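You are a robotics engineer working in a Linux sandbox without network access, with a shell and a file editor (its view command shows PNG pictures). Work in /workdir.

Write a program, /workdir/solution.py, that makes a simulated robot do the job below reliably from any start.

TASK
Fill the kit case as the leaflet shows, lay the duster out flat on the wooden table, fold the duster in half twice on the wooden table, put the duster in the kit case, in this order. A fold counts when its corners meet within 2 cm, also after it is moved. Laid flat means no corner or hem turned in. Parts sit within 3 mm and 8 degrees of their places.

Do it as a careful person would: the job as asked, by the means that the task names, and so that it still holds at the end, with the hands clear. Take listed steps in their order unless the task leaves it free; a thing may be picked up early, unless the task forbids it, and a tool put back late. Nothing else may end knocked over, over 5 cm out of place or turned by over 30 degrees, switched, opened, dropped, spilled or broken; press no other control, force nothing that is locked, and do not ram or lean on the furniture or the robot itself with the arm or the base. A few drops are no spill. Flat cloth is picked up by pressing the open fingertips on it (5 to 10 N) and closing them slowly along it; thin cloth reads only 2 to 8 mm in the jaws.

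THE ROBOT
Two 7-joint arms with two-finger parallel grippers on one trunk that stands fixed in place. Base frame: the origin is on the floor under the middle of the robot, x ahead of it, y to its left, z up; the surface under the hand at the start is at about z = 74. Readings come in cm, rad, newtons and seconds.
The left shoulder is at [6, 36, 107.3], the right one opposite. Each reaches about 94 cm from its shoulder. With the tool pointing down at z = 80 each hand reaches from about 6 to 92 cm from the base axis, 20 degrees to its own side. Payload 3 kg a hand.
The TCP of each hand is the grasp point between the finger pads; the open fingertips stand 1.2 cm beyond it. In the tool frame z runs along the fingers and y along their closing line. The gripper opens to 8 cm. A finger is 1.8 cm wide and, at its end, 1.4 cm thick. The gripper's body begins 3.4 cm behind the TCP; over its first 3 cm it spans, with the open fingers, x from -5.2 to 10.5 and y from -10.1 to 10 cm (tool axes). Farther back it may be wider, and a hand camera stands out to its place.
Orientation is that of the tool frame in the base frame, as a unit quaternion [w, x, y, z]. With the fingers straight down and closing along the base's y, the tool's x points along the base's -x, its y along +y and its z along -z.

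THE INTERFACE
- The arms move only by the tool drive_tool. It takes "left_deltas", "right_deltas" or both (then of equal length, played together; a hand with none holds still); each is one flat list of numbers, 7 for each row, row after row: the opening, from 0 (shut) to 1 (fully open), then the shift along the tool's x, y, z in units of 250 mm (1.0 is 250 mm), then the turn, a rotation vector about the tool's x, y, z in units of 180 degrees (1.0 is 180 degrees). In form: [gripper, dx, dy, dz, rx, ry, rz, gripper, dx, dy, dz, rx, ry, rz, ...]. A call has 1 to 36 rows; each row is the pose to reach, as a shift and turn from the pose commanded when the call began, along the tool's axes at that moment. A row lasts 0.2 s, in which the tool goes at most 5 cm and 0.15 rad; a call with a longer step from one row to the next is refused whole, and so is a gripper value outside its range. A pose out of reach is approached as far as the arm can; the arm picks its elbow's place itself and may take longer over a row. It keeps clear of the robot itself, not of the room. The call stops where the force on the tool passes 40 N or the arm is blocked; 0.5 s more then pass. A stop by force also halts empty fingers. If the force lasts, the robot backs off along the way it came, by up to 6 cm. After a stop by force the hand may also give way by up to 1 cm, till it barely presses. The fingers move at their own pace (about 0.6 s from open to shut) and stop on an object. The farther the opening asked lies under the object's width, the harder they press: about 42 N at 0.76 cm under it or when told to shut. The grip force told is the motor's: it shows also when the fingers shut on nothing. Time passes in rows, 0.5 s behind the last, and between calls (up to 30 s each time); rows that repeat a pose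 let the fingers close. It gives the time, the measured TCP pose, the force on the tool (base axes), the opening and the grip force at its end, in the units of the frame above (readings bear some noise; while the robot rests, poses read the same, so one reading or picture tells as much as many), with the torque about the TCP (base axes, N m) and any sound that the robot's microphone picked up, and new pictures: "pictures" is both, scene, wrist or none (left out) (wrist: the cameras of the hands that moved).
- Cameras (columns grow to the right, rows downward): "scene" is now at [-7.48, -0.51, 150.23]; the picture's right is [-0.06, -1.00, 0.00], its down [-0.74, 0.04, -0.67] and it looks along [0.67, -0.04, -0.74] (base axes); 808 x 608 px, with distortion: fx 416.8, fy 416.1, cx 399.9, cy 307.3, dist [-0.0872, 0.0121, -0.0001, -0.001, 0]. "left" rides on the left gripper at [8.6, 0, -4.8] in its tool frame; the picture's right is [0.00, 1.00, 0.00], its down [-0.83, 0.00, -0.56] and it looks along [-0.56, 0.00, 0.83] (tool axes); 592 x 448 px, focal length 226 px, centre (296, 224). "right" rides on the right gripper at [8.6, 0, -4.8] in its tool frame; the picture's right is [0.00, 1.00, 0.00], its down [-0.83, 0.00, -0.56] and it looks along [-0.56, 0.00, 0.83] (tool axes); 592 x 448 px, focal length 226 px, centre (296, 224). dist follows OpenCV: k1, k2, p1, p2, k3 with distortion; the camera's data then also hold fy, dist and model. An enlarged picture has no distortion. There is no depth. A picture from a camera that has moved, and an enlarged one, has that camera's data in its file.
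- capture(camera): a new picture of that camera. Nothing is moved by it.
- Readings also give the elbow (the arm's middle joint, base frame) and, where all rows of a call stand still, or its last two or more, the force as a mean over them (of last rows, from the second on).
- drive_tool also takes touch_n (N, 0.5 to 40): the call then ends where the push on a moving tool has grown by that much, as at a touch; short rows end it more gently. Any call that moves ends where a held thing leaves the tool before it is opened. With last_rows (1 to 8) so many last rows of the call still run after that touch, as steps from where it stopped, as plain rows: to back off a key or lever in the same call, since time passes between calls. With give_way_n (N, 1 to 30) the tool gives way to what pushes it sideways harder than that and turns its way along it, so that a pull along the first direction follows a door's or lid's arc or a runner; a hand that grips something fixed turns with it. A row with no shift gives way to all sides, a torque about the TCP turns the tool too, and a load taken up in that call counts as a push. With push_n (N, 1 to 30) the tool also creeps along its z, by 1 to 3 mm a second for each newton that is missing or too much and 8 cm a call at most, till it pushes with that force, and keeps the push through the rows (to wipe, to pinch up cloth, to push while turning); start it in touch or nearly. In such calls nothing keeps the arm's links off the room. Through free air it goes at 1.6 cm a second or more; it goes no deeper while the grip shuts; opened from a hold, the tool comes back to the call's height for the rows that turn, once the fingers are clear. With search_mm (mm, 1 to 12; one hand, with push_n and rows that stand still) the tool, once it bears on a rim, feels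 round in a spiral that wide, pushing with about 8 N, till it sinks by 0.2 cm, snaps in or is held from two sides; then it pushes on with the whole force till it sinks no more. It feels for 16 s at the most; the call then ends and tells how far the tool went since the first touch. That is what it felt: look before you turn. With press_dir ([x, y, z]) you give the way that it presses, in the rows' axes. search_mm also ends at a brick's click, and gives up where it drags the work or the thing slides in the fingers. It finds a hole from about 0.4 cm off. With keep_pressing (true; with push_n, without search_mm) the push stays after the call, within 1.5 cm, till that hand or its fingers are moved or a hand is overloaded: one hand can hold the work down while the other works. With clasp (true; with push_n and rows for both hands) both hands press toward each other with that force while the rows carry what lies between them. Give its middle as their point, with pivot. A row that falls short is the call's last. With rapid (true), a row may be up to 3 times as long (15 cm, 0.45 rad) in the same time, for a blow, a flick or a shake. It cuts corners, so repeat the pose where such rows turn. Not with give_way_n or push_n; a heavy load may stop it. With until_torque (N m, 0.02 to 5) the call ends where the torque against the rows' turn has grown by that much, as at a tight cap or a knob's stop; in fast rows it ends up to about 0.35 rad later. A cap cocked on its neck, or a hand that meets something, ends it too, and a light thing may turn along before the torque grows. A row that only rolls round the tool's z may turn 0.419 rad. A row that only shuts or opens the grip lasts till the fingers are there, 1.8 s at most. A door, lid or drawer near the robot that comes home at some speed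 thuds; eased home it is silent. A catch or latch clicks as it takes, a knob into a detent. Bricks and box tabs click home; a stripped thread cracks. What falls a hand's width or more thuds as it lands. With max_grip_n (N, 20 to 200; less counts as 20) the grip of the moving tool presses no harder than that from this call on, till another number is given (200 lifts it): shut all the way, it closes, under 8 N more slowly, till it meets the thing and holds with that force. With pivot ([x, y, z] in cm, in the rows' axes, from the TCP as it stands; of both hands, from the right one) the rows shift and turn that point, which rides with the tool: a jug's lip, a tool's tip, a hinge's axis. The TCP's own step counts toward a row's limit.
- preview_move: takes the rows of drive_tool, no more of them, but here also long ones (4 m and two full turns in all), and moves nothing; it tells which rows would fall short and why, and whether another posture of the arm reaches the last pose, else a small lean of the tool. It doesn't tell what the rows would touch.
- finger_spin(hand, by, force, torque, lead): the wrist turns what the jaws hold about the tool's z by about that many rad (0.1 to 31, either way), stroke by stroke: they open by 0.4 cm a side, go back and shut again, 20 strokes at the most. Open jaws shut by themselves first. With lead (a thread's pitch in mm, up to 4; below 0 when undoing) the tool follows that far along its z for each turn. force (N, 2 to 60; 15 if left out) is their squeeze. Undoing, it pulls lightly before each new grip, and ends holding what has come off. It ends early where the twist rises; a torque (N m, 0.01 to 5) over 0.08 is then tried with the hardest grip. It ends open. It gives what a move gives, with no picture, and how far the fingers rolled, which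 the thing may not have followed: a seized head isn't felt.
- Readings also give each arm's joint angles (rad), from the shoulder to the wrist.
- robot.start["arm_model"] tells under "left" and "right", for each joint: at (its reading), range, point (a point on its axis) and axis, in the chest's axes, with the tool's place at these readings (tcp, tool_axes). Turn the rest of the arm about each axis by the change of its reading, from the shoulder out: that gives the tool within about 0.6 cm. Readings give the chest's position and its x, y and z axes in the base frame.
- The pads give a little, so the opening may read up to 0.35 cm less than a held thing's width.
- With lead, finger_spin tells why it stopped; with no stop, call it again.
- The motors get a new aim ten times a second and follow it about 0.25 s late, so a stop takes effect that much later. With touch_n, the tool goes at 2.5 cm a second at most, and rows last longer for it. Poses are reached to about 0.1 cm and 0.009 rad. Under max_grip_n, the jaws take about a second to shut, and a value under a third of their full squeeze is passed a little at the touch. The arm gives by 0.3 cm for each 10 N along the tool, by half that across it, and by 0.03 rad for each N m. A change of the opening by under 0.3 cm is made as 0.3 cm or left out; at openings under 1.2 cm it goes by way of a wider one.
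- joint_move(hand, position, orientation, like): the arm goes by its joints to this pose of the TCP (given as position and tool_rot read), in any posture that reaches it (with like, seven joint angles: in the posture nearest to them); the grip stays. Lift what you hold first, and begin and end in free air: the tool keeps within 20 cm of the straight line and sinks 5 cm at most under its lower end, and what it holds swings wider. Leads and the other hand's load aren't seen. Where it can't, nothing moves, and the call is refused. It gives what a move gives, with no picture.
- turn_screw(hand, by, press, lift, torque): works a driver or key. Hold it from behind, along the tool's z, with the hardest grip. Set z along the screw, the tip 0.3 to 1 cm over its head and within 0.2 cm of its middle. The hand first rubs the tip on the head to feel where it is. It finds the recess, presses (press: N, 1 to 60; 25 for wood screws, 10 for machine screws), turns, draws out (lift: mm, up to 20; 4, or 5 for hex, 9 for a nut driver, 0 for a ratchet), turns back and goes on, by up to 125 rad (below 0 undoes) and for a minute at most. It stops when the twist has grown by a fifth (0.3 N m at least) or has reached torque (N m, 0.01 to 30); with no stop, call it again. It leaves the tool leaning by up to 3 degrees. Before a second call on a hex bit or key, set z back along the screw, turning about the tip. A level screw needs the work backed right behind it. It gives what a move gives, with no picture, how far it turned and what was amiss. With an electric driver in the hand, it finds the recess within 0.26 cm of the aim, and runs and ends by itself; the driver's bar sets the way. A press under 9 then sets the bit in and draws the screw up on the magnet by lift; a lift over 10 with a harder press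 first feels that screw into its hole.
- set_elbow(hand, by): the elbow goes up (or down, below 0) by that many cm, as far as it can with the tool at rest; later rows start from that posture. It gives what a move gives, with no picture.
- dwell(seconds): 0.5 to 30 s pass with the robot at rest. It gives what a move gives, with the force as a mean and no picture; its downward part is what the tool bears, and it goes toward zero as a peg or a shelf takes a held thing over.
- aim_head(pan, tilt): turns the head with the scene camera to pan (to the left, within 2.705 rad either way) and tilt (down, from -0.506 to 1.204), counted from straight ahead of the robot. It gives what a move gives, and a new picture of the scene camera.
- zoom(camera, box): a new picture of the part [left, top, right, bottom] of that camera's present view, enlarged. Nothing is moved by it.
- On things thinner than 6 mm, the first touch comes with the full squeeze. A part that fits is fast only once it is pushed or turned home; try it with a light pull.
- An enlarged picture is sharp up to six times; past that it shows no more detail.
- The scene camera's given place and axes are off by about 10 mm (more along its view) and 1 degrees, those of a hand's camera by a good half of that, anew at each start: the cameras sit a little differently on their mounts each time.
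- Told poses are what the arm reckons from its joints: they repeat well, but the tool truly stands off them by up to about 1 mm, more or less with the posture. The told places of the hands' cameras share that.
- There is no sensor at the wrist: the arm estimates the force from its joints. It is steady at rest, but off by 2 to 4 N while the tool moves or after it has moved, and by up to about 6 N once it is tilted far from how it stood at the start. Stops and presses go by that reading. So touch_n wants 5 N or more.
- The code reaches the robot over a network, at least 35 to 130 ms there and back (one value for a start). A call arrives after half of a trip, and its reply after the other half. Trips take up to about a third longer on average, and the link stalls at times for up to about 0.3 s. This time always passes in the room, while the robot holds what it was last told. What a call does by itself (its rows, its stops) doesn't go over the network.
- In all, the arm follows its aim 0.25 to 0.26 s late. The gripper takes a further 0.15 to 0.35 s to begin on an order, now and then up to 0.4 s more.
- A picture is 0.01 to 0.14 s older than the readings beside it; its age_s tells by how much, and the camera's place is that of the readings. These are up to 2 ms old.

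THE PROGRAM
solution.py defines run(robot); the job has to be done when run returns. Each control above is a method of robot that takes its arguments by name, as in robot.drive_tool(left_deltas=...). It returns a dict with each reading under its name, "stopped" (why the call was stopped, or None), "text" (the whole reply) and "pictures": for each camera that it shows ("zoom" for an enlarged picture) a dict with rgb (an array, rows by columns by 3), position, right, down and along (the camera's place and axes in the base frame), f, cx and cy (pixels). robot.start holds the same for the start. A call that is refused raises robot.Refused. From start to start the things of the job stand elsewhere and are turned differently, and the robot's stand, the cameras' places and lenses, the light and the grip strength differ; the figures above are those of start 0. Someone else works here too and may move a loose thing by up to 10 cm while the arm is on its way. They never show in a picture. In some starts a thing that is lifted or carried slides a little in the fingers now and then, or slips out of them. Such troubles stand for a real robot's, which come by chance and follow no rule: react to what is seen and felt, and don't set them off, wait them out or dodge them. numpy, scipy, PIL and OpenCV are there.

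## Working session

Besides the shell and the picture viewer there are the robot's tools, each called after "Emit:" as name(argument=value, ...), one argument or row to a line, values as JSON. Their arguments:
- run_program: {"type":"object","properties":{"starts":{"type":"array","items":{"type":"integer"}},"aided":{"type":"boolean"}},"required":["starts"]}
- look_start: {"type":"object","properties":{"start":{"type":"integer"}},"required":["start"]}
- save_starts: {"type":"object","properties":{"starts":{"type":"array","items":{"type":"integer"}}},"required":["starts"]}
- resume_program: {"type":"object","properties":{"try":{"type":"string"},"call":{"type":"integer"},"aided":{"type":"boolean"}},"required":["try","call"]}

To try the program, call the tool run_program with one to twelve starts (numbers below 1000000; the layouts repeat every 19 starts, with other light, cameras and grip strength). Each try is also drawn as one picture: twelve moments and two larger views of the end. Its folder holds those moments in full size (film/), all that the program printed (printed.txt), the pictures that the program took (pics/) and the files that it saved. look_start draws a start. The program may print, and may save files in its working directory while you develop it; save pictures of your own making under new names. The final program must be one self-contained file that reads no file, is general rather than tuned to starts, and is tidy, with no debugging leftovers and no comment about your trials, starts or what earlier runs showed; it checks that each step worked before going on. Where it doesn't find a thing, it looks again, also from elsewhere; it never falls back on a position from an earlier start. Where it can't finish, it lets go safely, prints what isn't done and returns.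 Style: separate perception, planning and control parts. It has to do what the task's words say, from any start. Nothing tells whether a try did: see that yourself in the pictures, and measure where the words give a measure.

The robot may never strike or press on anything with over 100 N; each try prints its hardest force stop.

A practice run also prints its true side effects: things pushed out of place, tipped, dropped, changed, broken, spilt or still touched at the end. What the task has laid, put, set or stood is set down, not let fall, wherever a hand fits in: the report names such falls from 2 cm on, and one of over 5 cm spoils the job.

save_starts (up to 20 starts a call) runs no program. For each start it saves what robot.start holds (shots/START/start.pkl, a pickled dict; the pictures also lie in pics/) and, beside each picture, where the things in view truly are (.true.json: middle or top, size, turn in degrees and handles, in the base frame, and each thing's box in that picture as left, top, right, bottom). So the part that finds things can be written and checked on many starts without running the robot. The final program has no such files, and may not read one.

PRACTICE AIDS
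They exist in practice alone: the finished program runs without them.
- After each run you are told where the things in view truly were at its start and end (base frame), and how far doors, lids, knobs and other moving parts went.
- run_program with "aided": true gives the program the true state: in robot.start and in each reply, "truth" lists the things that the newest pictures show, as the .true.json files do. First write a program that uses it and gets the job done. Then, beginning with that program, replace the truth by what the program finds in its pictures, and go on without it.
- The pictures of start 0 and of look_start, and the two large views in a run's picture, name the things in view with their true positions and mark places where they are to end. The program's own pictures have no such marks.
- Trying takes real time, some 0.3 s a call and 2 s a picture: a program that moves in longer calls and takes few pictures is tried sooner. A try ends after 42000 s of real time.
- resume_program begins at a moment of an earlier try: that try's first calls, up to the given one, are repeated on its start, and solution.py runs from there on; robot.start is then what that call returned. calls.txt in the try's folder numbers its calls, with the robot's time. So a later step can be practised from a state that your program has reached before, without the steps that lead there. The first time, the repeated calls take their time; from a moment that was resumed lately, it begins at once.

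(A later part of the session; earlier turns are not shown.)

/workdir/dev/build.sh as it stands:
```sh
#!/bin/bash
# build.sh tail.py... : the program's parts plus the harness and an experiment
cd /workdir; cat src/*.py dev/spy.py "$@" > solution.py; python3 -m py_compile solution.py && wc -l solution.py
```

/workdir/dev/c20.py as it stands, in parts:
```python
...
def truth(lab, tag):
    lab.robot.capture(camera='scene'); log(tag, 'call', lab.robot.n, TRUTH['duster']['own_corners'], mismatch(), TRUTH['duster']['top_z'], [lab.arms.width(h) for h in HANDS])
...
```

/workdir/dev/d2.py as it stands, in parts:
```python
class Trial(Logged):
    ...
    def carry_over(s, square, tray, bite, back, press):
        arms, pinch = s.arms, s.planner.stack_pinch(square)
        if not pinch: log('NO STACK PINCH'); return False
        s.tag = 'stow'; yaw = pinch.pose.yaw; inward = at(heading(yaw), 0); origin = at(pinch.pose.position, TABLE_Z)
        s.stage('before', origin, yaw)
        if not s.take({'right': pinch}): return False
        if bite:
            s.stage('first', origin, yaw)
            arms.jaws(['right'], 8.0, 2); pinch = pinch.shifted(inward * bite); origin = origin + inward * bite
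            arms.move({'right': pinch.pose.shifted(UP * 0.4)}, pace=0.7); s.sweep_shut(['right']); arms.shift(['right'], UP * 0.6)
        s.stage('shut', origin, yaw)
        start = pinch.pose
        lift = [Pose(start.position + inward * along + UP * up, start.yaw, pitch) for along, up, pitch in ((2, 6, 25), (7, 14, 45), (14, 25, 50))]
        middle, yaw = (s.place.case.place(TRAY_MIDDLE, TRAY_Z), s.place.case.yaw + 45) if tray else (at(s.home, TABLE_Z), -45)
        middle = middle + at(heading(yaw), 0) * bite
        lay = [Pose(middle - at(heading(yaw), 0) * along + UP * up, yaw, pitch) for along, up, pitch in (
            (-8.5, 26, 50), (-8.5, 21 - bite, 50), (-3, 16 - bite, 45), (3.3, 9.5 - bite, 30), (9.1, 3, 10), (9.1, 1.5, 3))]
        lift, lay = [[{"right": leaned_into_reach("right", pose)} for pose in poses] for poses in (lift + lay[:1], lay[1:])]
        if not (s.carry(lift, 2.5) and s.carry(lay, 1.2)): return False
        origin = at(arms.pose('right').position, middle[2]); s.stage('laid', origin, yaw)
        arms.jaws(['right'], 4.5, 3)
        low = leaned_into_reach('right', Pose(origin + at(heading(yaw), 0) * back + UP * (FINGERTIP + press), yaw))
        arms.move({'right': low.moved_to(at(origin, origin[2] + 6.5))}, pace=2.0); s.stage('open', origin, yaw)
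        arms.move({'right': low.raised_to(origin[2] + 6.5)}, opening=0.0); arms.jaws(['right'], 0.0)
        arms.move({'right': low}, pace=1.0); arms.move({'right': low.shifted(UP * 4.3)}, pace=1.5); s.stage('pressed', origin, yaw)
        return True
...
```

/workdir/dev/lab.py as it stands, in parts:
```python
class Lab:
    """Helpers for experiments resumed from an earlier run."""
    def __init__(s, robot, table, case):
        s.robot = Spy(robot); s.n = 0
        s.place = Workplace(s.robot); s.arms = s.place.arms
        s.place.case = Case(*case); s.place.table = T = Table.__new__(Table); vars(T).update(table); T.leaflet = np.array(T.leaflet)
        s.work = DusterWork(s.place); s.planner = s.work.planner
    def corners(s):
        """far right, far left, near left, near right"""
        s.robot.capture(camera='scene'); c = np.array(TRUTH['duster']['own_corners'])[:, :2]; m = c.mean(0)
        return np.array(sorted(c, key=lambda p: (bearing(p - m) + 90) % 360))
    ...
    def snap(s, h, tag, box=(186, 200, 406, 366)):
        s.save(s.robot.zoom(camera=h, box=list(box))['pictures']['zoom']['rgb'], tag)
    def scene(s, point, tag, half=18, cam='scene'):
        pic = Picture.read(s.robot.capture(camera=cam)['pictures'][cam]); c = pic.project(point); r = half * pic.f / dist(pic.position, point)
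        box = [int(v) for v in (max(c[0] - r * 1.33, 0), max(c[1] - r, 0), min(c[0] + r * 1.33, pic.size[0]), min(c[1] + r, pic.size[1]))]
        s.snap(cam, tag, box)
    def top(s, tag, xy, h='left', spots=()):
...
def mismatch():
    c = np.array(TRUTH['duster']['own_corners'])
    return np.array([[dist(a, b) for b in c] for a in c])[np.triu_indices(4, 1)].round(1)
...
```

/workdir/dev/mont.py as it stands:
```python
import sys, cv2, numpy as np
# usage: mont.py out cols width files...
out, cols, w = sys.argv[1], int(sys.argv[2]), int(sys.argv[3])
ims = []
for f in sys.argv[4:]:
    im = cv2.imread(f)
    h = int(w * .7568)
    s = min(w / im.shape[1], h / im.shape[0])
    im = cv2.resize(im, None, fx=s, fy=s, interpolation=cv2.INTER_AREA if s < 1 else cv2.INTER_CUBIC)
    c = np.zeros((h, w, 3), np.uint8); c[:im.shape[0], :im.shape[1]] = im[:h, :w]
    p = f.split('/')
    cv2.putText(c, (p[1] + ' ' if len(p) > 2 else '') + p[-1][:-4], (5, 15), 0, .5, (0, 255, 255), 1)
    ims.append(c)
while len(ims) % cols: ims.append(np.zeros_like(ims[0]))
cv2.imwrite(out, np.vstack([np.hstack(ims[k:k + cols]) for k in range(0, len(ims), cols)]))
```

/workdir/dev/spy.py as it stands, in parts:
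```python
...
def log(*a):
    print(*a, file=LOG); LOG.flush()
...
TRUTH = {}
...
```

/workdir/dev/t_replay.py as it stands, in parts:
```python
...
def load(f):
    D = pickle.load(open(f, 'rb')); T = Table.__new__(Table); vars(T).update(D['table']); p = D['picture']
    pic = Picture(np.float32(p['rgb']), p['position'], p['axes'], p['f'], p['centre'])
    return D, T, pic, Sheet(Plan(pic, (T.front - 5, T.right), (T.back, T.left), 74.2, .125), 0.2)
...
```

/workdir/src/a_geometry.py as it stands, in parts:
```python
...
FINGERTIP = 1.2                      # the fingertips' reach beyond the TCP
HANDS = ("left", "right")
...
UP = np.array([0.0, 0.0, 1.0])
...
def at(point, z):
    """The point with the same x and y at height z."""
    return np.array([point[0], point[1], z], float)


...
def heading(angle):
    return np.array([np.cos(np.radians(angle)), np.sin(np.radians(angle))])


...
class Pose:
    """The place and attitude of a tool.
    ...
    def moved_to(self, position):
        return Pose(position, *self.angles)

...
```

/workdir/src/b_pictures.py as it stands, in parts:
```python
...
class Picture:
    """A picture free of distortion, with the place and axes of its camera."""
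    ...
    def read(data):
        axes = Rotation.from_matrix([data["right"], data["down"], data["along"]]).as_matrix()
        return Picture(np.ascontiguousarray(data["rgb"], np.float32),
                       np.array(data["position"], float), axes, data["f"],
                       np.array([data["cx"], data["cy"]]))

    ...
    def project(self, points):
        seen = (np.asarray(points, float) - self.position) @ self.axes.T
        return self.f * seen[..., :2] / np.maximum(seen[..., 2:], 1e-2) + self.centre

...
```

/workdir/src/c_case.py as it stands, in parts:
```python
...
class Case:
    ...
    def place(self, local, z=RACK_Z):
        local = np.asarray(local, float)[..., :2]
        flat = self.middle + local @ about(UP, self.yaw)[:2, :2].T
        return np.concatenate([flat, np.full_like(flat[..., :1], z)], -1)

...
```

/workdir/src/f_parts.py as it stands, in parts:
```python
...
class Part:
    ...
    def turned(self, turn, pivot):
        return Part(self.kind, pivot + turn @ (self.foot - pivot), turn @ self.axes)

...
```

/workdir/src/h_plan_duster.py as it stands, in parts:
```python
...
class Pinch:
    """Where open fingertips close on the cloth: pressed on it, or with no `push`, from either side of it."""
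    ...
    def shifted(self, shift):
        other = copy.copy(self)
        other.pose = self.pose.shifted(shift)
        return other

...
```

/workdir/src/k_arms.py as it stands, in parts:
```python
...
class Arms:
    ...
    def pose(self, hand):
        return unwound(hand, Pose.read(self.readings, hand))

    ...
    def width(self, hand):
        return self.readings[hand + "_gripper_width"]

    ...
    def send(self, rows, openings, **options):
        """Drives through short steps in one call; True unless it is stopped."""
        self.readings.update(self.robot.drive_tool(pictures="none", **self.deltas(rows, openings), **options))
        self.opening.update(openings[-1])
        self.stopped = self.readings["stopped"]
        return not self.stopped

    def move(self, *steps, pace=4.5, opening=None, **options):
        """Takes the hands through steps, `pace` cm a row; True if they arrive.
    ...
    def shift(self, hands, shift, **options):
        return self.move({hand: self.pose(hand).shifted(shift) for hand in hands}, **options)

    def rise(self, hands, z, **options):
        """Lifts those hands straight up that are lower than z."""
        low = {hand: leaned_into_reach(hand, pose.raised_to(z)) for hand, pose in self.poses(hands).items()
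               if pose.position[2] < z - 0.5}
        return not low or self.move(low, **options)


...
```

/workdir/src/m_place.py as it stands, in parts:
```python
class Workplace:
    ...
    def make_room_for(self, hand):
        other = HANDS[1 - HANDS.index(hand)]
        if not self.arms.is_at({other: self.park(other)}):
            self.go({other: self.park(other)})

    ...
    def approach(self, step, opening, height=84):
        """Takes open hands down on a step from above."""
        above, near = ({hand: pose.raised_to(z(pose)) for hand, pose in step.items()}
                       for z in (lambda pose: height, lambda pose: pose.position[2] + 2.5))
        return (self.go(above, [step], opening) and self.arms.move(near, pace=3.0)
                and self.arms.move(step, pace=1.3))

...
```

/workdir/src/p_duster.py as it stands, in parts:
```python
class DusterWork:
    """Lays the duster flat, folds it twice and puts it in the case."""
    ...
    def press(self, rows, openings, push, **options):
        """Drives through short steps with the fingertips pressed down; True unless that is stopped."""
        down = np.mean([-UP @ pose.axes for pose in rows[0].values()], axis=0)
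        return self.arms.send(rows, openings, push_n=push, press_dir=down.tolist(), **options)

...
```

```bash
cd /workdir && grep ROW runs/055_start15/log.txt | cut -c1-220; grep '^P ' runs/055_start15/log.txt | cut -c1-420 | awk 'NR%6==1' | head -8; cat > /tmp/pl.py <<'EOF'
import pickle,sys,glob
exec(''.join(open(f).read() for f in sorted(glob.glob('/workdir/src/*.py'))))
ims=[]
for k in (0,1):
    d=pickle.load(open(f'/workdir/runs/055_start15/plat{k}.pkl','rb')); p=Picture(np.float32(d['rgb']),d['position'],d['axes'],d['f'],d['centre'])
    im=d['rgb'][...,::-1].copy()
    for x in (5,10,15,20,25):
        pts=p.project(np.array([[x,y,74] for y in np.linspace(-20,20,9)]))
        for q in pts: cv2.circle(im,tuple(int(v) for v in q),2,(0,0,255),-1)
        cv2.putText(im,str(x),tuple(int(v) for v in pts[4]),0,.5,(0,255,255),1)
    ims.append(im)
cv2.imwrite('/workdir/v/a.png',np.hstack(ims))
EOF
python3 /tmp/pl.py
```

```text
ROW 25 -12 [(45, 30, 'X'), (45, 45, 'X'), (45, 60, 'X'), (45, 80, 'X'), (20, 30, 'X'), (20, 45, 'X'), (20, 60, 'X'), (20, 80, 'X')]
ROW 25 0 [(45, 30, 'X'), (45, 45, 'X'), (45, 60, 'X'), (45, 80, 'X'), (20, 30, 'X'), (20, 45, 'X'), (20, 60, 'X'), (20, 80, 'X')]
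ROW 25 12 [(45, 30, 'X'), (45, 45, 'X'), (45, 60, 'X'), (45, 80, 'X'), (20, 30, 'X'), (20, 45, 'X'), (20, 60, 'X'), (20, 80, 'X')]
ROW 30 -12 [(45, 30, 'ok'), (45, 45, 'X'), (45, 60, 'X'), (45, 80, 'X'), (20, 30, 'ok'), (20, 45, 'X'), (20, 60, 'X'), (20, 80, 'X')]
ROW 30 0 [(45, 30, 'ok'), (45, 45, 'ok'), (45, 60, 'ok'), (45, 80, 'X'), (20, 30, 'ok'), (20, 45, 'X'), (20, 60, 'X'), (20, 80, 'X')]
ROW 30 12 [(45, 30, 'ok'), (45, 45, 'ok'), (45, 60, 'ok'), (45, 80, 'X'), (20, 30, 'ok'), (20, 45, 'X'), (20, 60, 'X'), (20, 80, 'X')]
ROW 35 -12 [(45, 30, 'ok'), (45, 45, 'X'), (45, 60, 'X'), (45, 80, 'X'), (20, 30, 'ok'), (20, 45, 'ok'), (20, 60, 'ok'), (20, 80, 'X')]
ROW 35 0 [(45, 30, 'ok'), (45, 45, 'ok'), (45, 60, 'X'), (45, 80, 'X'), (20, 30, 'ok'), (20, 45, 'ok'), (20, 60, 'ok'), (20, 80, 'X')]
ROW 35 12 [(45, 30, 'ok'), (45, 45, 'ok'), (45, 60, 'ok'), (45, 80, 'X'), (20, 30, 'ok'), (20, 45, 'ok'), (20, 60, 'ok'), (20, 80, 'X')]
ROW 45 -12 [(45, 30, 'ok'), (45, 45, 'ok'), (45, 60, 'X'), (45, 80, 'X'), (20, 30, 'ok'), (20, 45, 'ok'), (20, 60, 'ok'), (20, 80, 'ok')]
ROW 45 0 [(45, 30, 'ok'), (45, 45, 'ok'), (45, 60, 'X'), (45, 80, 'X'), (20, 30, 'ok'), (20, 45, 'ok'), (20, 60, 'ok'), (20, 80, 'ok')]
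ROW 45 12 [(45, 30, 'ok'), (45, 45, 'ok'), (45, 60, 'X'), (45, 80, 'X'), (20, 30, 'ok'), (20, 45, 'ok'), (20, 60, 'ok'), (20, 80, 'ok')]
P 25 -12 45 30 [ 0.35  0.35 -0.87] right hand would fall short: row 1, 2 (row 1: joint 4 at its end (1 is at the shoulder); short by 2.9 cm and 0.105 rad; no clear posture reaches the last pose from here; it does with the tool turned by [-0.192, 0.192, 0.0] rad about the base axes)
P 25 -12 20 60 [ 0.81  0.3  -0.5 ] right hand would fall short: row 2, 3 (row 2: the arm would meet the robot's body; short by 1.8 cm and 0.14 rad; no clear posture reaches the last pose from here)
P 25 0 20 30 [ 0.47  0.17 -0.87] right hand would fall short: row 2 (row 2: the arm would meet the robot's body; short by 2.7 cm and 0.0 rad; no clear posture reaches the last pose from here; it does with the tool turned by [-0.419, 0.244, -0.192] rad about the base axes)
P 25 12 45 60 [ 0.61  0.61 -0.5 ] right hand would fall short: row 2 (row 2: the arm would meet the robot's body; short by 7.3 cm and 0.0 rad; no clear posture reaches the last pose from here; it does with the tool turned by [0.192, 0.192, 0.454] rad about the base axes)
P 30 -12 45 45 [ 0.5   0.5  -0.71] right hand would fall short: row 2 (row 2: the arm would meet the robot's body; short by 15.5 cm and 0.0 rad; no clear posture reaches the last pose from here; it does with the tool turned by [-0.227, 0.035, -0.14] rad about the base axes)
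P 30 0 45 80 [ 0.7   0.7  -0.17] right hand would fall short: row 3 (row 3: the arm would meet the robot's body; short by 2.4 cm and 0.0 rad; no clear posture reaches the last pose from here; it does with the tool turned by [-0.192, 0.192, 0.0] rad about the base axes)
P 30 12 20 60 [ 0.81  0.3  -0.5 ] right hand would fall short: row 3 (row 3: the arm would meet the robot's body; short by 5.4 cm and 0.0 rad; no clear posture reaches the last pose from here; it does with the tool turned by [-0.175, 0.489, 0.0] rad about the base axes)
P 35 0 45 60 [ 0.61  0.61 -0.5 ] right hand would fall short: row 2 (row 2: joint 5 at its end (1 is at the shoulder); short by 13.5 cm and 0.0 rad; another posture of the arm reaches the last pose)
```

View /workdir/v/a.png

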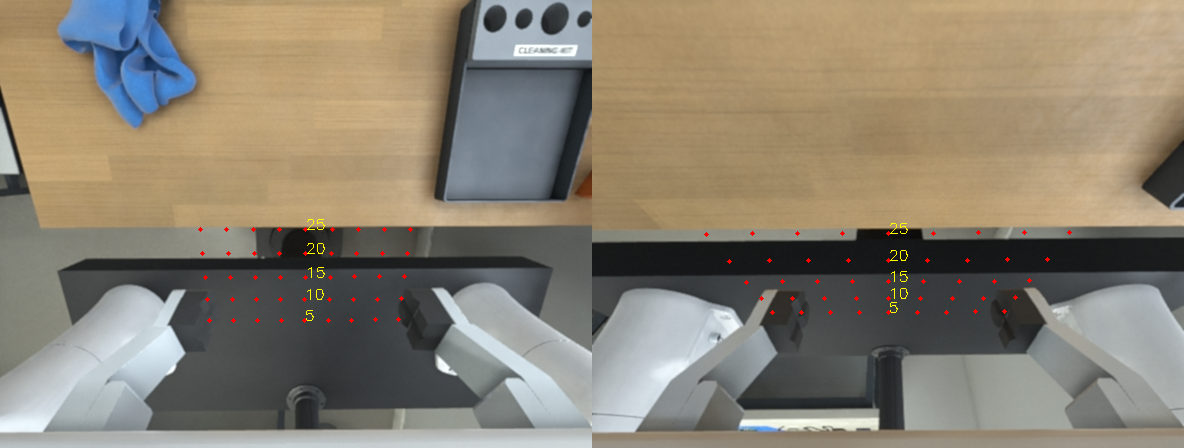

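```bash
cd /workdir; for d in runs/054_start*; do if grep -q STAGE $d/log.txt; then echo $d; grep -E "STAGE . (before|shut|laid|open|pressed)|VARIANT" $d/log.txt | cut -c1-150; fi; done
```

```text
runs/054_start15
VARIANT 0 False [1.4, 2.0, 1.0]
STAGE 0 before 1.8 7.99 [[-2.4, 0.2, 0.1], [-2.9, 0.4, 0.3], [-2.7, -0.6, 0.4], [-2.1, 0.9, 1.3]]
STAGE 0 shut 3.3 0.68 [[-3.2, 0.3, 1.4], [-3.0, 1.0, 2.5], [-3.1, -0.3, 2.2], [-2.0, -0.3, 4.4]]
STAGE 0 laid 3.0 0.68 [[-3.0, -0.8, 1.3], [-3.0, 0.9, 2.1], [-3.1, -0.3, 1.8], [-1.9, -0.4, 4.0]]
STAGE 0 open 2.9 4.48 [[-3.3, -0.8, 0.6], [-3.1, 0.4, 2.9], [-3.2, -1.3, 1.8], [-2.6, -0.5, 3.4]]
STAGE 0 pressed 2.0 0.0 [[-3.4, -1.0, 0.1], [-3.3, 0.9, 0.7], [-3.6, -0.6, 0.6], [-3.3, 0.0, 1.5]]
VARIANT 1 False [1.4, 2.0, 0.6]
runs/054_start3
VARIANT 0 False [0.0, 2.0, 1.0]
STAGE 0 before 1.0 7.97 [[-2.7, 0.4, 0.1], [-3.2, -0.2, 0.2], [-2.7, -0.6, 0.5], [-2.3, -0.2, 0.7]]
STAGE 0 shut 4.9 0.47 [[-2.3, 0.2, 0.9], [-1.8, -0.1, 2.4], [-1.4, -0.1, 2.8], [0.4, -0.2, 5.0]]
STAGE 0 laid 4.4 0.46 [[-2.0, 0.2, 0.2], [-1.7, -0.1, 2.0], [-1.3, -0.1, 2.5], [-0.2, -1.0, 4.0]]
STAGE 0 open 2.7 4.45 [[-2.2, -0.7, 0.1], [-2.4, 0.0, 1.2], [-1.9, -1.1, 1.1], [-1.4, -0.3, 2.6]]
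STAGE 0 pressed 2.1 0.0 [[-2.3, -1.0, 0.1], [-2.9, -0.0, 0.1], [-2.2, -2.0, 0.6], [-1.8, -0.3, 0.8]]
VARIANT 1 False [1.4, 0.0, 1.0]
STAGE 1 before 2.1 7.94 [[-2.8, 0.1, 0.1], [-3.2, 1.2, 0.1], [-2.9, -0.9, 0.6], [-2.2, 0.6, 0.8]]
STAGE 1 shut 3.5 0.67 [[-3.9, 0.3, 0.8], [-3.8, 0.2, 3.7], [-2.6, -2.0, 2.2], [-2.9, 0.4, 4.1]]
STAGE 1 laid 3.6 0.66 [[-3.9, 0.5, 0.6], [-3.8, 0.1, 3.4], [-2.6, -1.9, 2.1], [-2.7, 0.3, 4.0]]
STAGE 1 open 6.1 4.48 [[-4.1, 1.2, 0.3], [-4.4, 1.4, 1.8], [-3.7, -0.1, 1.6], [-2.0, 2.5, 5.9]]
STAGE 1 pressed 7.3 0.19 [[-4.0, 2.9, 0.2], [-3.7, 4.3, 1.2], [-3.8, 1.8, 1.3], [-1.8, -0.0, 6.5]]
runs/054_start6
VARIANT 0 False [1.4, 2.0, 0.6]
STAGE 0 before 3.4 7.97 [[-1.6, 1.0, 0.1], [-2.5, 1.3, 0.2], [-2.1, -1.7, 0.3], [-1.5, 1.6, 1.1]]
STAGE 0 shut 2.7 0.7 [[-2.1, 0.0, 2.6], [-3.5, 0.3, 3.3], [-2.2, -2.0, 3.8], [-3.1, 0.4, 4.0]]
STAGE 0 laid 3.0 0.7 [[-2.0, 0.1, 2.5], [-3.4, 0.3, 3.3], [-1.8, -2.2, 3.8], [-2.9, 0.5, 4.0]]
STAGE 0 open 3.5 4.51 [[-2.3, 0.5, 2.6], [-3.9, 0.2, 2.8], [-3.6, -1.4, 3.7], [-3.1, 0.2, 6.0]]
STAGE 0 pressed 6.1 0.26 [[-2.6, 1.7, 0.1], [-3.9, 0.2, 0.8], [-2.7, -2.4, 1.9], [-1.7, 0.1, 5.9]]
```

```bash
cd /workdir && python3 - <<'EOF'
import pickle,glob
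for s in (3,15,5,6):
    d=pickle.load(open(sorted(glob.glob(f'runs/054_start{s}/look*.pkl'))[-1],'rb'))
    t=d['table']; print(s, {k:(v.round(2).tolist() if hasattr(v,'round') else v) for k,v in t.items()}, [round(float(x),2) for x in d['case']])
EOF
grep -nE "^   #13[0-9] |LOOK|FOLDED" runs/054_start3/log.txt | tail -14 | cut -c1-230; cat dev/last.sh; cat dev/c20.py | head -40
```

```text
63:LOOK 4 away t 153.3 call 88 area 1057 short 0.9 ([[44.4, 26.2, 74.1], [76.8, 25.0, 74.1], [76.8, -7.2, 74.1], [44.3, -7.4, 74.1]], 0.96, 75.7)
78:LOOK 5 smooth t 176.3 call 105 area 1102 short 0.3 ([[44.1, 26.3, 74.1], [77.7, 26.2, 74.1], [77.7, -7.2, 74.1], [44.0, -7.1, 74.1]], 0.98, 74.8)
93:LOOK 6 fold1 t 214.0 call 120 area 559 short 10.1 ([[46.7, 22.8, 74.4], [45.7, 22.8, 74.4], [46.2, -11.0, 74.1], [47.0, -10.7, 74.3]], 0.52, 75.3)
94:FOLDED fold1 [16.5 33.7 16.5 33.4] 559 [ 1.  33.8 33.5 33.8 33.5  0.9]
105:   #130 t=251.6 r1  l [39.46 11.37 91.24] a=[-71  -6 -73] F=[-1  1  0] w=0.58 e=-4 | r [39.49 -3.6  91.29] a=[73 -6 73] F=[ 1 -1 -1] w=0.55 e=-3 
106:   #131 t=257.5 r26  l [60.1  11.27 76.27] a=[-90 -20   0] F=[-1 -1 10] w=0.8 e=-9 | r [59.98 -3.6  76.01] a=[ 90 -18   0] F=[-1  2  5] w=0.66 e=0 
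107:   #132 t=260.0 r6  l [64.5  11.3  75.94] a=[-90 -20   0] F=[0 0 2] w=7.99 e=-9 | r [64.46 -3.54 75.77] a=[ 90 -18   0] F=[0 1 0] w=7.97 e=1 
108:   #133 t=261.3 r4  l [65.56 11.27 80.91] a=[-90 -20   0] F=[0 0 0] w=7.99 e=-9 | r [65.47 -3.55 80.79] a=[ 90 -18   0] F=[0 2 0] w=7.97 e=1 
109:   #134 t=262.3 r2  l [65.52 11.32 87.95] a=[-90 -20   0] F=[ 0 -2 -2] w=7.99 e=-8 | r [65.37 -3.6  87.95] a=[ 90 -18   0] F=[ 0  2 -1] w=7.97 e=1 
110:   #136 t=266.2 r16  l [ 54.91   3.68 115.98] a=[ 0 20  0] F=[ 0  0 -1] w=7.99 e=-8 | r [ 43.84 -38.02 110.  ] a=[0 0 0] F=[0 0 2] w=7.97 e=-5 
111:LOOK 7 fold2 t 266.2 call 138 area 273 short 10.8 ([[48.6, 12.8, 74.1], [47.9, 12.8, 74.2], [47.9, 12.2, 74.5], [48.4, 12.1, 74.7]], 0.25, 76.3)
112:FOLDED fold2 [15.4 16.6 16.8 17.2] 273 [0.7 1.  0.9 0.7 1.  0.5]
138:LOOK 8 stow t 312.8 call 166 area 227 short 13.3 ([[48.9, 11.5, 74.1], [49.1, 12.6, 74.1], [48.3, 10.7, 74.6], [49.7, 11.6, 74.8]], 0.21, 77.5)
170:LOOK 9 stow t 361.8 call 199 area 205 short 13.0 ([[47.2, 12.8, 74.1], [47.1, 11.5, 74.4], [46.9, 11.4, 74.2], [46.5, 9.3, 74.4]], 0.19, 78.9)
#!/bin/bash
# montage and log of the newest run: last.sh cols width
cd /workdir; d=$(ls -d runs/* | tail -1); echo $d; grep -vE "^   #" $d/log.txt | cut -c1-230; grep -E "STOP|short" $d/log.txt | cut -c1-260 | head; python3 dev/mont.py v/a.png ${1:-4} ${2:-300} $d/top_*.jpg
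SETUP = START6
def edge_pose(site, yaw, pitch, z):
    p = Pose((0, 0, 0), yaw, pitch); e = p.place([-0.9 * np.sign(pitch), 0, FINGERTIP])
    return p.moved_to(at(site, TABLE_Z + z) - e)
def truth(lab, tag):
    lab.robot.capture(camera='scene'); log(tag, 'call', lab.robot.n, TRUTH['duster']['own_corners'], mismatch(), TRUTH['duster']['top_z'], [lab.arms.width(h) for h in HANDS])
def close(arms, hands, o, push):
    P = arms.poses(hands); sh = (1, 1, 1, .85, .7, .55, .4, .2, 0, 0)
    rows = [{h: p.shifted(p.axes[:, 1] * .03 * (k % 2)) for h, p in P.items()} for k in range(len(sh))]
    if not arms.send(rows, [{h: o * s for h in hands} for s in sh], push_n=push, max_grip_n=200): arms.jaws(hands, 0.0)
def rolled(step, most):
    for roll in np.arange(most, -1, -2.0):
        s = {h: p.turned([0, 1, 0], roll) for h, p in step.items()}
        if min(clearance([], p, 0) for p in s.values()) > 0.8: break
    return s
def lay(lab, arms, X, y, roll):
    F = lab.place.table.front; pair = Pair(arms.poses()); L = 14.2
    step = lambda x, h, r: rolled(pair.step(np.array([x, y]), h), r)
    arms.move(*pair.swing(np.array([F, y]), 74 + L + 3, 74 + L + 3), pace=2.2); truth(lab, 'HANG')
    arms.move(step(F + .5, 74 + L + 1.5, roll), pace=2.2); truth(lab, 'ROLLED'); lab.snap('left', 'rolled', (100, 100, 492, 394)); lab.scene(np.array([F, y, 82]), 'hang', 16)
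    end = X + 4.9
    log(arms.move(step(F + .5, 74 + L - 3.6, roll), step(F + 9, 74 + L - 3.8, roll), pace=1.6)); truth(lab, 'IN'); lab.snap('left', 'in', (100, 100, 492, 394))
    log(arms.move(*[step(x, z, roll) for x, z in np.linspace((F + 9, 74 + L - 3.8), (end, 76.3), 6)[1:-1]], {h: resting(p, 8.0, TABLE_Z + .5) for h, p in step(end, 76, 0).items()}, pace=1.6))
    lab.snap('left', 'down'); truth(lab, 'DOWN')
    P = arms.poses(); n = 6
    arms.send([{h: p.shifted([4.5 * (k + 1) / n, 0, 0]) for h, p in P.items()} for k in range(n)], [{h: 8 * (k + 1) / n for h in HANDS} for k in range(n)])
    truth(lab, 'OPEN'); arms.shift(HANDS, np.array([1.5, 0, 5]), pace=1.0)
    return lab.top('fold2', (X, y), spots=[(X - 8, y + 8)])
def experiment(lab, arms):
    crease, hem, inside, stroke, o, pitch = np.array([61.3, 3.7]), np.array([45.1, 3.7]), 0.3, 1.3, 8.0, -20
    u = unit(crease - hem); way = bearing(u)
    E = lambda d, z: {'left': edge_pose(hem + u * d, way, pitch, z), 'right': edge_pose(crease - u * 0.7, way + 180, -15, max(z, 1.2))}
    assert lab.place.approach(E(-1.0, 0.5), o)
    arms.move(E(-1.0, 0.25), E(stroke, 0.25), pace=0.4); arms.move(E(stroke, 1.5), E(inside, 1.5), E(inside, 0.7), pace=0.8)
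    close(arms, HANDS, o, 9); truth(lab, 'SHUT')
    lay(lab, arms, 55, 3, 70)Traceback (most recent call last):
  File "<stdin>", line 4, in <module>
numpy._core._exceptions._UFuncOutputCastingError: Cannot cast ufunc 'multiply' output from dtype('float64') to dtype('bool') with casting rule 'same_kind'
```

```bash
cd /workdir && python3 - <<'EOF'
import pickle,glob, numpy as np
out={}
for s in (3,15,5,6,0,17):
    d=pickle.load(open(sorted(glob.glob(f'runs/054_start{s}/look*.pkl'))[-1],'rb'))
    t={k:np.round(np.array(v,float),2).tolist() for k,v in d['table'].items() if k!='found'}
    out[s]=(t,[round(float(x),2) for x in d['case']],{h:np.round(m,5).tolist() for h,m in d['mount'].items()})
open('dev/setups.py','w').write('SETUPS = '+repr(out)+'\n')
for k,v in out.items(): print(k,v[:2])
EOF
python3 - <<'EOF'
import re
s=open('/workdir/dev/lab.py').read()
s=s.replace("def __init__(s, robot, table, case):","def __init__(s, robot, table, case, mount=None):")
s=s.replace("s.work = DusterWork(s.place); s.planner = s.work.planner","s.work = DusterWork(s.place); s.planner = s.work.planner\n        if mount: s.place.eyes.mount = {h: np.array(m) for h, m in mount.items()}\n    def truth(s, tag):\n        s.robot.capture(camera='scene'); t = TRUTH['duster']; log(tag, 'call', s.robot.n, t['own_corners'], mismatch().max(), t['top_z'], [s.arms.width(h) for h in HANDS]); return np.array(t['own_corners'])")
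open('/workdir/dev/lab.py','w').write(s)
EOF
cat > dev/c21.py <<'EOF'
SETUP = SETUPS[3]
def face(tip, psi, rho, opening, side):
    """pose with the lower pad's tip edge at `tip`"""
    p = Pose((0, 0, 0), psi + 90 * side).turned(at(heading(psi + 90), 0), -rho)
    c = at(heading(psi) * np.cos(np.radians(rho)), np.sin(np.radians(rho)))
    return p.moved_to(np.array(tip) - p.axes[:, 2] * FINGERTIP + c * opening / 2)
def experiment(lab, arms):
    F = lab.place.table.front; h = 'left'; side = -1; over = 4.2
    K = lab.truth('START')[:, :2].mean(0); work = lab.work
    lab.place.make_room_for(h)
    site = K + [6.2, side * 8.0]; p = Pinch(site, 0, 0, 6.5, 5.0)
    assert lab.place.approach({h: p.pose.shifted(UP * 1.0)}, 6.5, 81)
    now = arms.pose(h); shift = np.array([F - over - K[0], 0, 0]); shares = np.r_[np.zeros(5), np.linspace(0, 1, 16), 1]
    work.press([{h: now.shifted(shift * s)} for s in shares], [{h: 6.5}] * len(shares), 5.0)
    lab.truth('SLID'); arms.rise([h], 82, pace=2.0); c = lab.truth('LEFT'); K = c[:, :2].mean(0)
    psi, rho = side * 58, 38; x = F - 1.1
    P = lambda dy, z, o: {h: face((x, K[1] + side * dy, z), psi, rho, o, side)}
    arms.obstacles = []
    log(arms.move(P(-3, 80, 8), opening=8.0), arms.move(P(-3, 70.8, 8), pace=1.5)); lab.snap(h, 'beside', (120, 150, 472, 414))
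    arms.move(P(1.8, 70.8, 8), pace=0.8); lab.snap(h, 'under', (120, 150, 472, 414)); lab.truth('UNDER')
    arms.move(P(2.8, 72.5, 8), P(3.3, 74.6, 8), pace=0.6); lab.snap(h, 'raised', (120, 150, 472, 414)); lab.truth('RAISED')
    os_ = np.linspace(8, 0.6, 9)[1:]
    arms.send([P(3.3, 74.6 + (8 - o) * .15, o) for o in os_] + [P(3.3, 75.7, .6)], [{h: o} for o in os_] + [{h: 0.0}])
    lab.snap(h, 'shut'); lab.truth('SHUT')
    start = arms.pose(h); yaw = side * 135; inward = at(heading(side * 45), 0); lean = lambda pos, r: {h: Pose(pos, yaw).turned(at(heading(side * 45 + 90), 0), -r)}
    arms.move(*[lean(start.position + inward * a + UP * u, r) for a, u, r in ((2, 5, 30), (7, 13, 15), (14, 24, 0))], pace=2.0)
    lab.truth('HANG'); lab.scene(arms.pose(h).position - UP * 10, 'hang', 16)
    mid = np.array([F + 16, 5, 74.0])
    arms.move(*[lean(mid - inward * a + UP * u, r) for a, u, r in ((-9, 26, 0), (-9, 21, 0), (-3.5, 16, 8), (2.5, 9.5, 15), (7.8, 3.5, 15), (8.2, 2.4, 15))], pace=1.4)
    lab.truth('LAID'); lab.snap(h, 'laid'); lab.scene(mid, 'laid', 16)
    now = arms.pose(h); shares = np.linspace(0, 1, 7)[1:]
    arms.send([{h: now.shifted(-inward * 3.0 * s + UP * 2.0 * s)} for s in shares], [{h: 4 * s} for s in shares])
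    arms.shift([h], -inward * 2 + UP * 4, pace=1.0); lab.truth('OPEN'); lab.snap(h, 'open')
    lab.top('end', mid[:2], spots=[mid - inward * 10])
EOF
dev/build.sh dev/setups.py dev/lab.py dev/c21.py
```

```text
3 ({'front': 40.0, 'back': 109.9, 'left': 55.4, 'right': -58.45, 'leaflet': [[77.44, -18.44], [86.18, 22.65]]}, [59.93, -29.0, -0.32])
15 ({'front': 25.0, 'back': 94.6, 'left': 50.6, 'right': -63.25, 'leaflet': [[68.89, -27.52], [62.32, 13.96]]}, [44.99, -33.97, 0.36])
5 ({'front': 30.1, 'back': 100.0, 'left': 35.6, 'right': -78.25, 'leaflet': [[79.61, -60.13], [66.64, -20.18]]}, [49.99, -48.99, 0.41])
6 ({'front': 40.0, 'back': 109.3, 'left': 55.4, 'right': -58.15, 'leaflet': [[82.15, -31.88], [83.25, 10.11]]}, [60.0, -29.03, 0.14])
0 ({'front': 34.9, 'back': 104.5, 'left': 50.6, 'right': -63.25, 'leaflet': [[76.5, -36.05], [78.7, 5.9]]}, [54.91, -34.05, 0.32])
17 ({'front': 25.0, 'back': 94.6, 'left': 40.7, 'right': -73.15, 'leaflet': [[65.92, -42.66], [72.49, -1.18]]}, [45.01, -43.94, 0.02])
2419 solution.py
```

Emit:
resume_program(
  try="054_start3",
  call=138,
  aided=true,
)

```text
start 3: the program ran to its end; ended at 326 s after 45 calls; force stops 0; side effects: none; picture: runs/056_start3/film.png
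truly, at the start (base frame, cm): contact fluid bottle middle [63.5, -51.5, 78.3], turned -150.0 degrees; swab tube middle [58.4, -43.5, 78.3], turned -45.0 degrees; polish tin middle [91.9, -31.8, 76.8], turned -74.0 degrees; dust brush middle [57.1, -49.9, 77.8], turned -62.0 degrees; cleaning cartridge middle [48.5, -53.0, 77.3], turned 149.0 degrees; duster middle [61.0, 26.1, 76.1], its own corners [[58.7, 19.7, 74.1], [49.6, 27.2, 74.1], [65.3, 23.2, 79.4], [67.6, 18.2, 74.1]], 22% lying open; wooden table top [75.0, -1.5, 74.0], turned 90.0 degrees; kit case top [55.7, -29.0, 74.4], turned 90.0 degrees; kit case middle [60.0, -29.0, 76.0], turned -90.0 degrees
truly, at the end (base frame, cm): contact fluid bottle middle [63.5, -51.5, 78.3], turned -150.0 degrees; swab tube middle [58.4, -43.5, 78.3], turned -45.0 degrees; polish tin middle [91.9, -31.8, 76.8], turned -74.0 degrees; dust brush middle [57.1, -49.9, 77.8], turned -62.0 degrees; cleaning cartridge middle [48.5, -53.0, 77.3], turned 149.0 degrees; duster middle [54.7, 6.9, 74.8], its own corners [[48.6, 12.6, 75.5], [48.9, 11.7, 74.1], [45.6, 12.8, 74.5], [45.7, 12.5, 74.8]], 24% lying open; wooden table top [75.0, -1.5, 74.0], turned 90.0 degrees; kit case top [55.7, -29.0, 74.4], turned 90.0 degrees; kit case middle [60.0, -29.0, 76.0], turned -90.0 degrees; leaflet middle [91.2, -0.5, 87.3], turned -102.0 degrees
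```

```bash
cd /workdir; dev/last.sh 4 400
```

```text
runs/056_start3
START call 1 [[48.6, 12.8, 74.1], [47.9, 12.8, 74.2], [47.9, 12.2, 74.5], [48.4, 12.1, 74.7]] 1.0 76.3 [7.99, 7.97]
SLID call 10 [[38.5, 12.5, 70.9], [37.7, 12.5, 71.2], [36.2, 12.0, 72.6], [36.4, 11.9, 73.1]] 3.1 76.3 [6.49, 7.97]
LEFT call 12 [[38.8, 12.8, 70.8], [38.5, 12.8, 70.4], [37.8, 12.4, 70.6], [37.7, 12.2, 71.1]] 1.3 76.3 [6.49, 7.97]
True True
UNDER call 19 [[38.6, 10.5, 71.0], [38.6, 9.9, 70.6], [36.1, 11.8, 71.3], [36.1, 11.7, 71.6]] 3.2 76.4 [7.99, 7.97]
RAISED call 22 [[38.9, 8.9, 74.9], [38.6, 8.5, 74.3], [35.5, 11.3, 75.8], [35.6, 11.1, 76.1]] 4.4 77.3 [7.99, 7.97]
SHUT call 25 [[39.0, 8.9, 75.7], [38.6, 8.5, 75.4], [35.2, 10.6, 78.1], [35.3, 10.7, 78.3]] 4.9 78.7 [0.58, 7.97]
HANG call 27 [[48.4, -0.2, 99.5], [48.0, -0.5, 99.2], [45.9, -0.6, 103.3], [46.3, -1.3, 103.9]] 5.1 103.9 [0.56, 7.97]
LAID call 32 [[50.1, 10.4, 75.3], [49.9, 10.2, 74.9], [47.3, 11.2, 78.4], [47.5, 10.6, 79.1]] 4.9 79.1 [0.61, 7.97]
OPEN call 38 [[48.6, 12.6, 75.5], [48.9, 11.7, 74.1], [45.6, 12.8, 74.5], [45.7, 12.5, 74.8]] 3.5 76.9 [4.03, 7.97]
TOP end [[48.6, 12.6, 75.5], [48.9, 11.7, 74.1], [45.6, 12.8, 74.5], [45.7, 12.5, 74.8]] [1.7 3.2 3.  3.5 3.4 0.4] 76.9
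```

View /workdir/v/a.png

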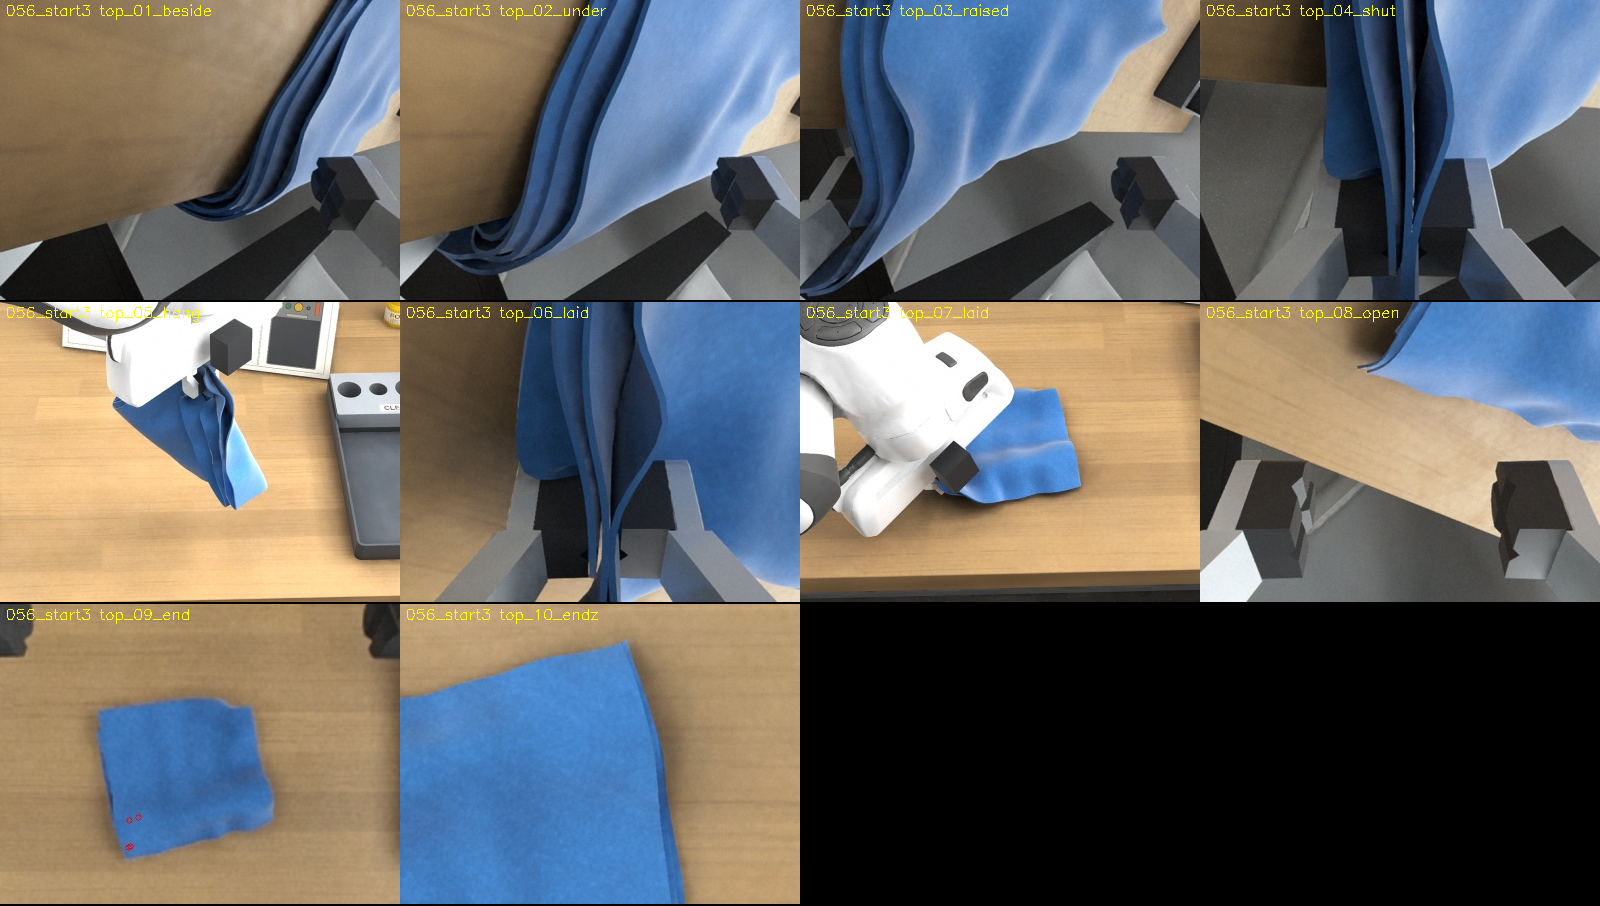

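```bash
cd /workdir
cat >> dev/lab.py <<'EOF'
def next_variant(variants):
    try:
        n = int(open('/workdir/dev/counter').read()); open('/workdir/dev/counter', 'w').write(str(n + 1))
    except Exception as e:
        log('no counter', e); n = int.from_bytes(os.urandom(2), 'big')
    v = variants[n % len(variants)]; log('VARIANT', n, v); return v
EOF
python3 - <<'EOF'
s=open('/workdir/dev/c21.py').read()
s=s.replace("over = 4.2","over, depth, dy0, dy1 = next_variant([(2.6, 71.0, 1.4, 2.6), (2.0, 71.2, 1.4, 2.6)])")
s=s.replace("P(-3, 70.8, 8)","P(-3, depth, 8)").replace("P(1.8, 70.8, 8)","P(dy0, depth, 8)").replace("P(2.8, 72.5, 8), P(3.3, 74.6, 8)","P(dy0 + .3, 72.8, 8), P(dy1, 74.6, 8)").replace("P(3.3,","P(dy1,")
s=s.replace("lab.scene(arms.pose(h).position - UP * 10, 'hang', 16)","").replace("; lab.scene(mid, 'laid', 16)","")
open('/workdir/dev/c21.py','w').write(s)
EOF
echo 0 > dev/counter; chmod 666 dev/counter; dev/build.sh dev/setups.py dev/lab.py dev/c21.py
```

```text
2425 solution.py
```

Emit:
resume_program(
  try="054_start3",
  call=138,
  aided=true,
)

```text
start 3: the program ran to its end; ended at 320 s after 41 calls; force stops 0; side effects: none; picture: runs/057_start3/film.png
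truly, at the start (base frame, cm): contact fluid bottle middle [63.5, -51.5, 78.3], turned -150.0 degrees; swab tube middle [58.4, -43.5, 78.3], turned -45.0 degrees; polish tin middle [91.9, -31.8, 76.8], turned -74.0 degrees; dust brush middle [57.1, -49.9, 77.8], turned -62.0 degrees; cleaning cartridge middle [48.5, -53.0, 77.3], turned 149.0 degrees; duster middle [61.0, 26.1, 76.1], its own corners [[58.7, 19.7, 74.1], [49.6, 27.2, 74.1], [65.3, 23.2, 79.4], [67.6, 18.2, 74.1]], 22% lying open; wooden table top [75.0, -1.5, 74.0], turned 90.0 degrees; kit case top [55.7, -29.0, 74.4], turned 90.0 degrees; kit case middle [60.0, -29.0, 76.0], turned -90.0 degrees
truly, at the end (base frame, cm): contact fluid bottle middle [63.5, -51.5, 78.3], turned -150.0 degrees; swab tube middle [58.4, -43.5, 78.3], turned -45.0 degrees; polish tin middle [91.9, -31.8, 76.8], turned -74.0 degrees; dust brush middle [57.1, -49.9, 77.8], turned -62.0 degrees; cleaning cartridge middle [48.5, -53.0, 77.3], turned 149.0 degrees; duster middle [55.8, 7.2, 74.5], its own corners [[47.3, 14.5, 74.1], [47.0, 14.2, 74.3], [47.2, 13.5, 74.9], [47.7, 13.5, 75.0]], 26% lying open; wooden table top [75.0, -1.5, 74.0], turned 90.0 degrees; kit case top [55.7, -29.0, 74.4], turned 90.0 degrees; kit case middle [60.0, -29.0, 76.0], turned -90.0 degrees; leaflet middle [91.2, -0.5, 87.3], turned -102.0 degrees
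```

```bash
cd /workdir; cat dev/counter; dev/last.sh 4 400
```

```text
1runs/057_start3
VARIANT 0 (2.6, 71.0, 1.4, 2.6)
START call 1 [[48.6, 12.8, 74.1], [47.9, 12.8, 74.2], [47.9, 12.2, 74.5], [48.4, 12.1, 74.7]] 1.0 76.3 [7.99, 7.97]
SLID call 10 [[38.2, 12.7, 73.3], [37.5, 12.6, 73.5], [37.3, 12.0, 74.1], [37.7, 11.9, 74.3]] 1.4 76.3 [6.49, 7.97]
LEFT call 12 [[38.4, 12.7, 72.8], [37.7, 12.7, 72.8], [37.4, 12.1, 73.1], [37.6, 11.9, 73.5]] 1.3 76.3 [6.49, 7.97]
True True
UNDER call 19 [[38.4, 12.7, 72.8], [37.7, 12.7, 72.8], [37.4, 12.1, 73.1], [37.6, 11.9, 73.5]] 1.3 76.3 [7.99, 7.97]
RAISED call 22 [[38.4, 11.5, 76.9], [37.7, 11.2, 77.4], [37.4, 10.9, 77.3], [37.7, 10.9, 77.4]] 1.2 77.4 [7.99, 7.97]
SHUT call 25 [[38.8, 11.3, 77.9], [38.1, 11.2, 78.4], [37.8, 10.9, 78.4], [38.0, 10.9, 78.5]] 1.2 78.5 [0.44, 7.97]
HANG call 27 [[48.8, 0.8, 102.3], [48.5, 0.3, 102.8], [48.3, -0.1, 102.6], [48.5, -0.1, 102.7]] 1.1 102.8 [0.44, 7.97]
LAID call 30 [[50.2, 11.8, 77.8], [49.8, 11.4, 78.3], [49.6, 11.0, 78.2], [49.8, 11.0, 78.3]] 1.1 78.3 [0.44, 7.97]
OPEN call 34 [[47.3, 14.5, 74.1], [47.0, 14.2, 74.3], [47.2, 13.5, 74.9], [47.7, 13.5, 75.0]] 1.4 77.2 [4.03, 7.97]
TOP end [[47.3, 14.5, 74.1], [47.0, 14.2, 74.3], [47.2, 13.5, 74.9], [47.7, 13.5, 75.0]] [0.5 1.3 1.4 0.9 1.2 0.5] 77.2
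```

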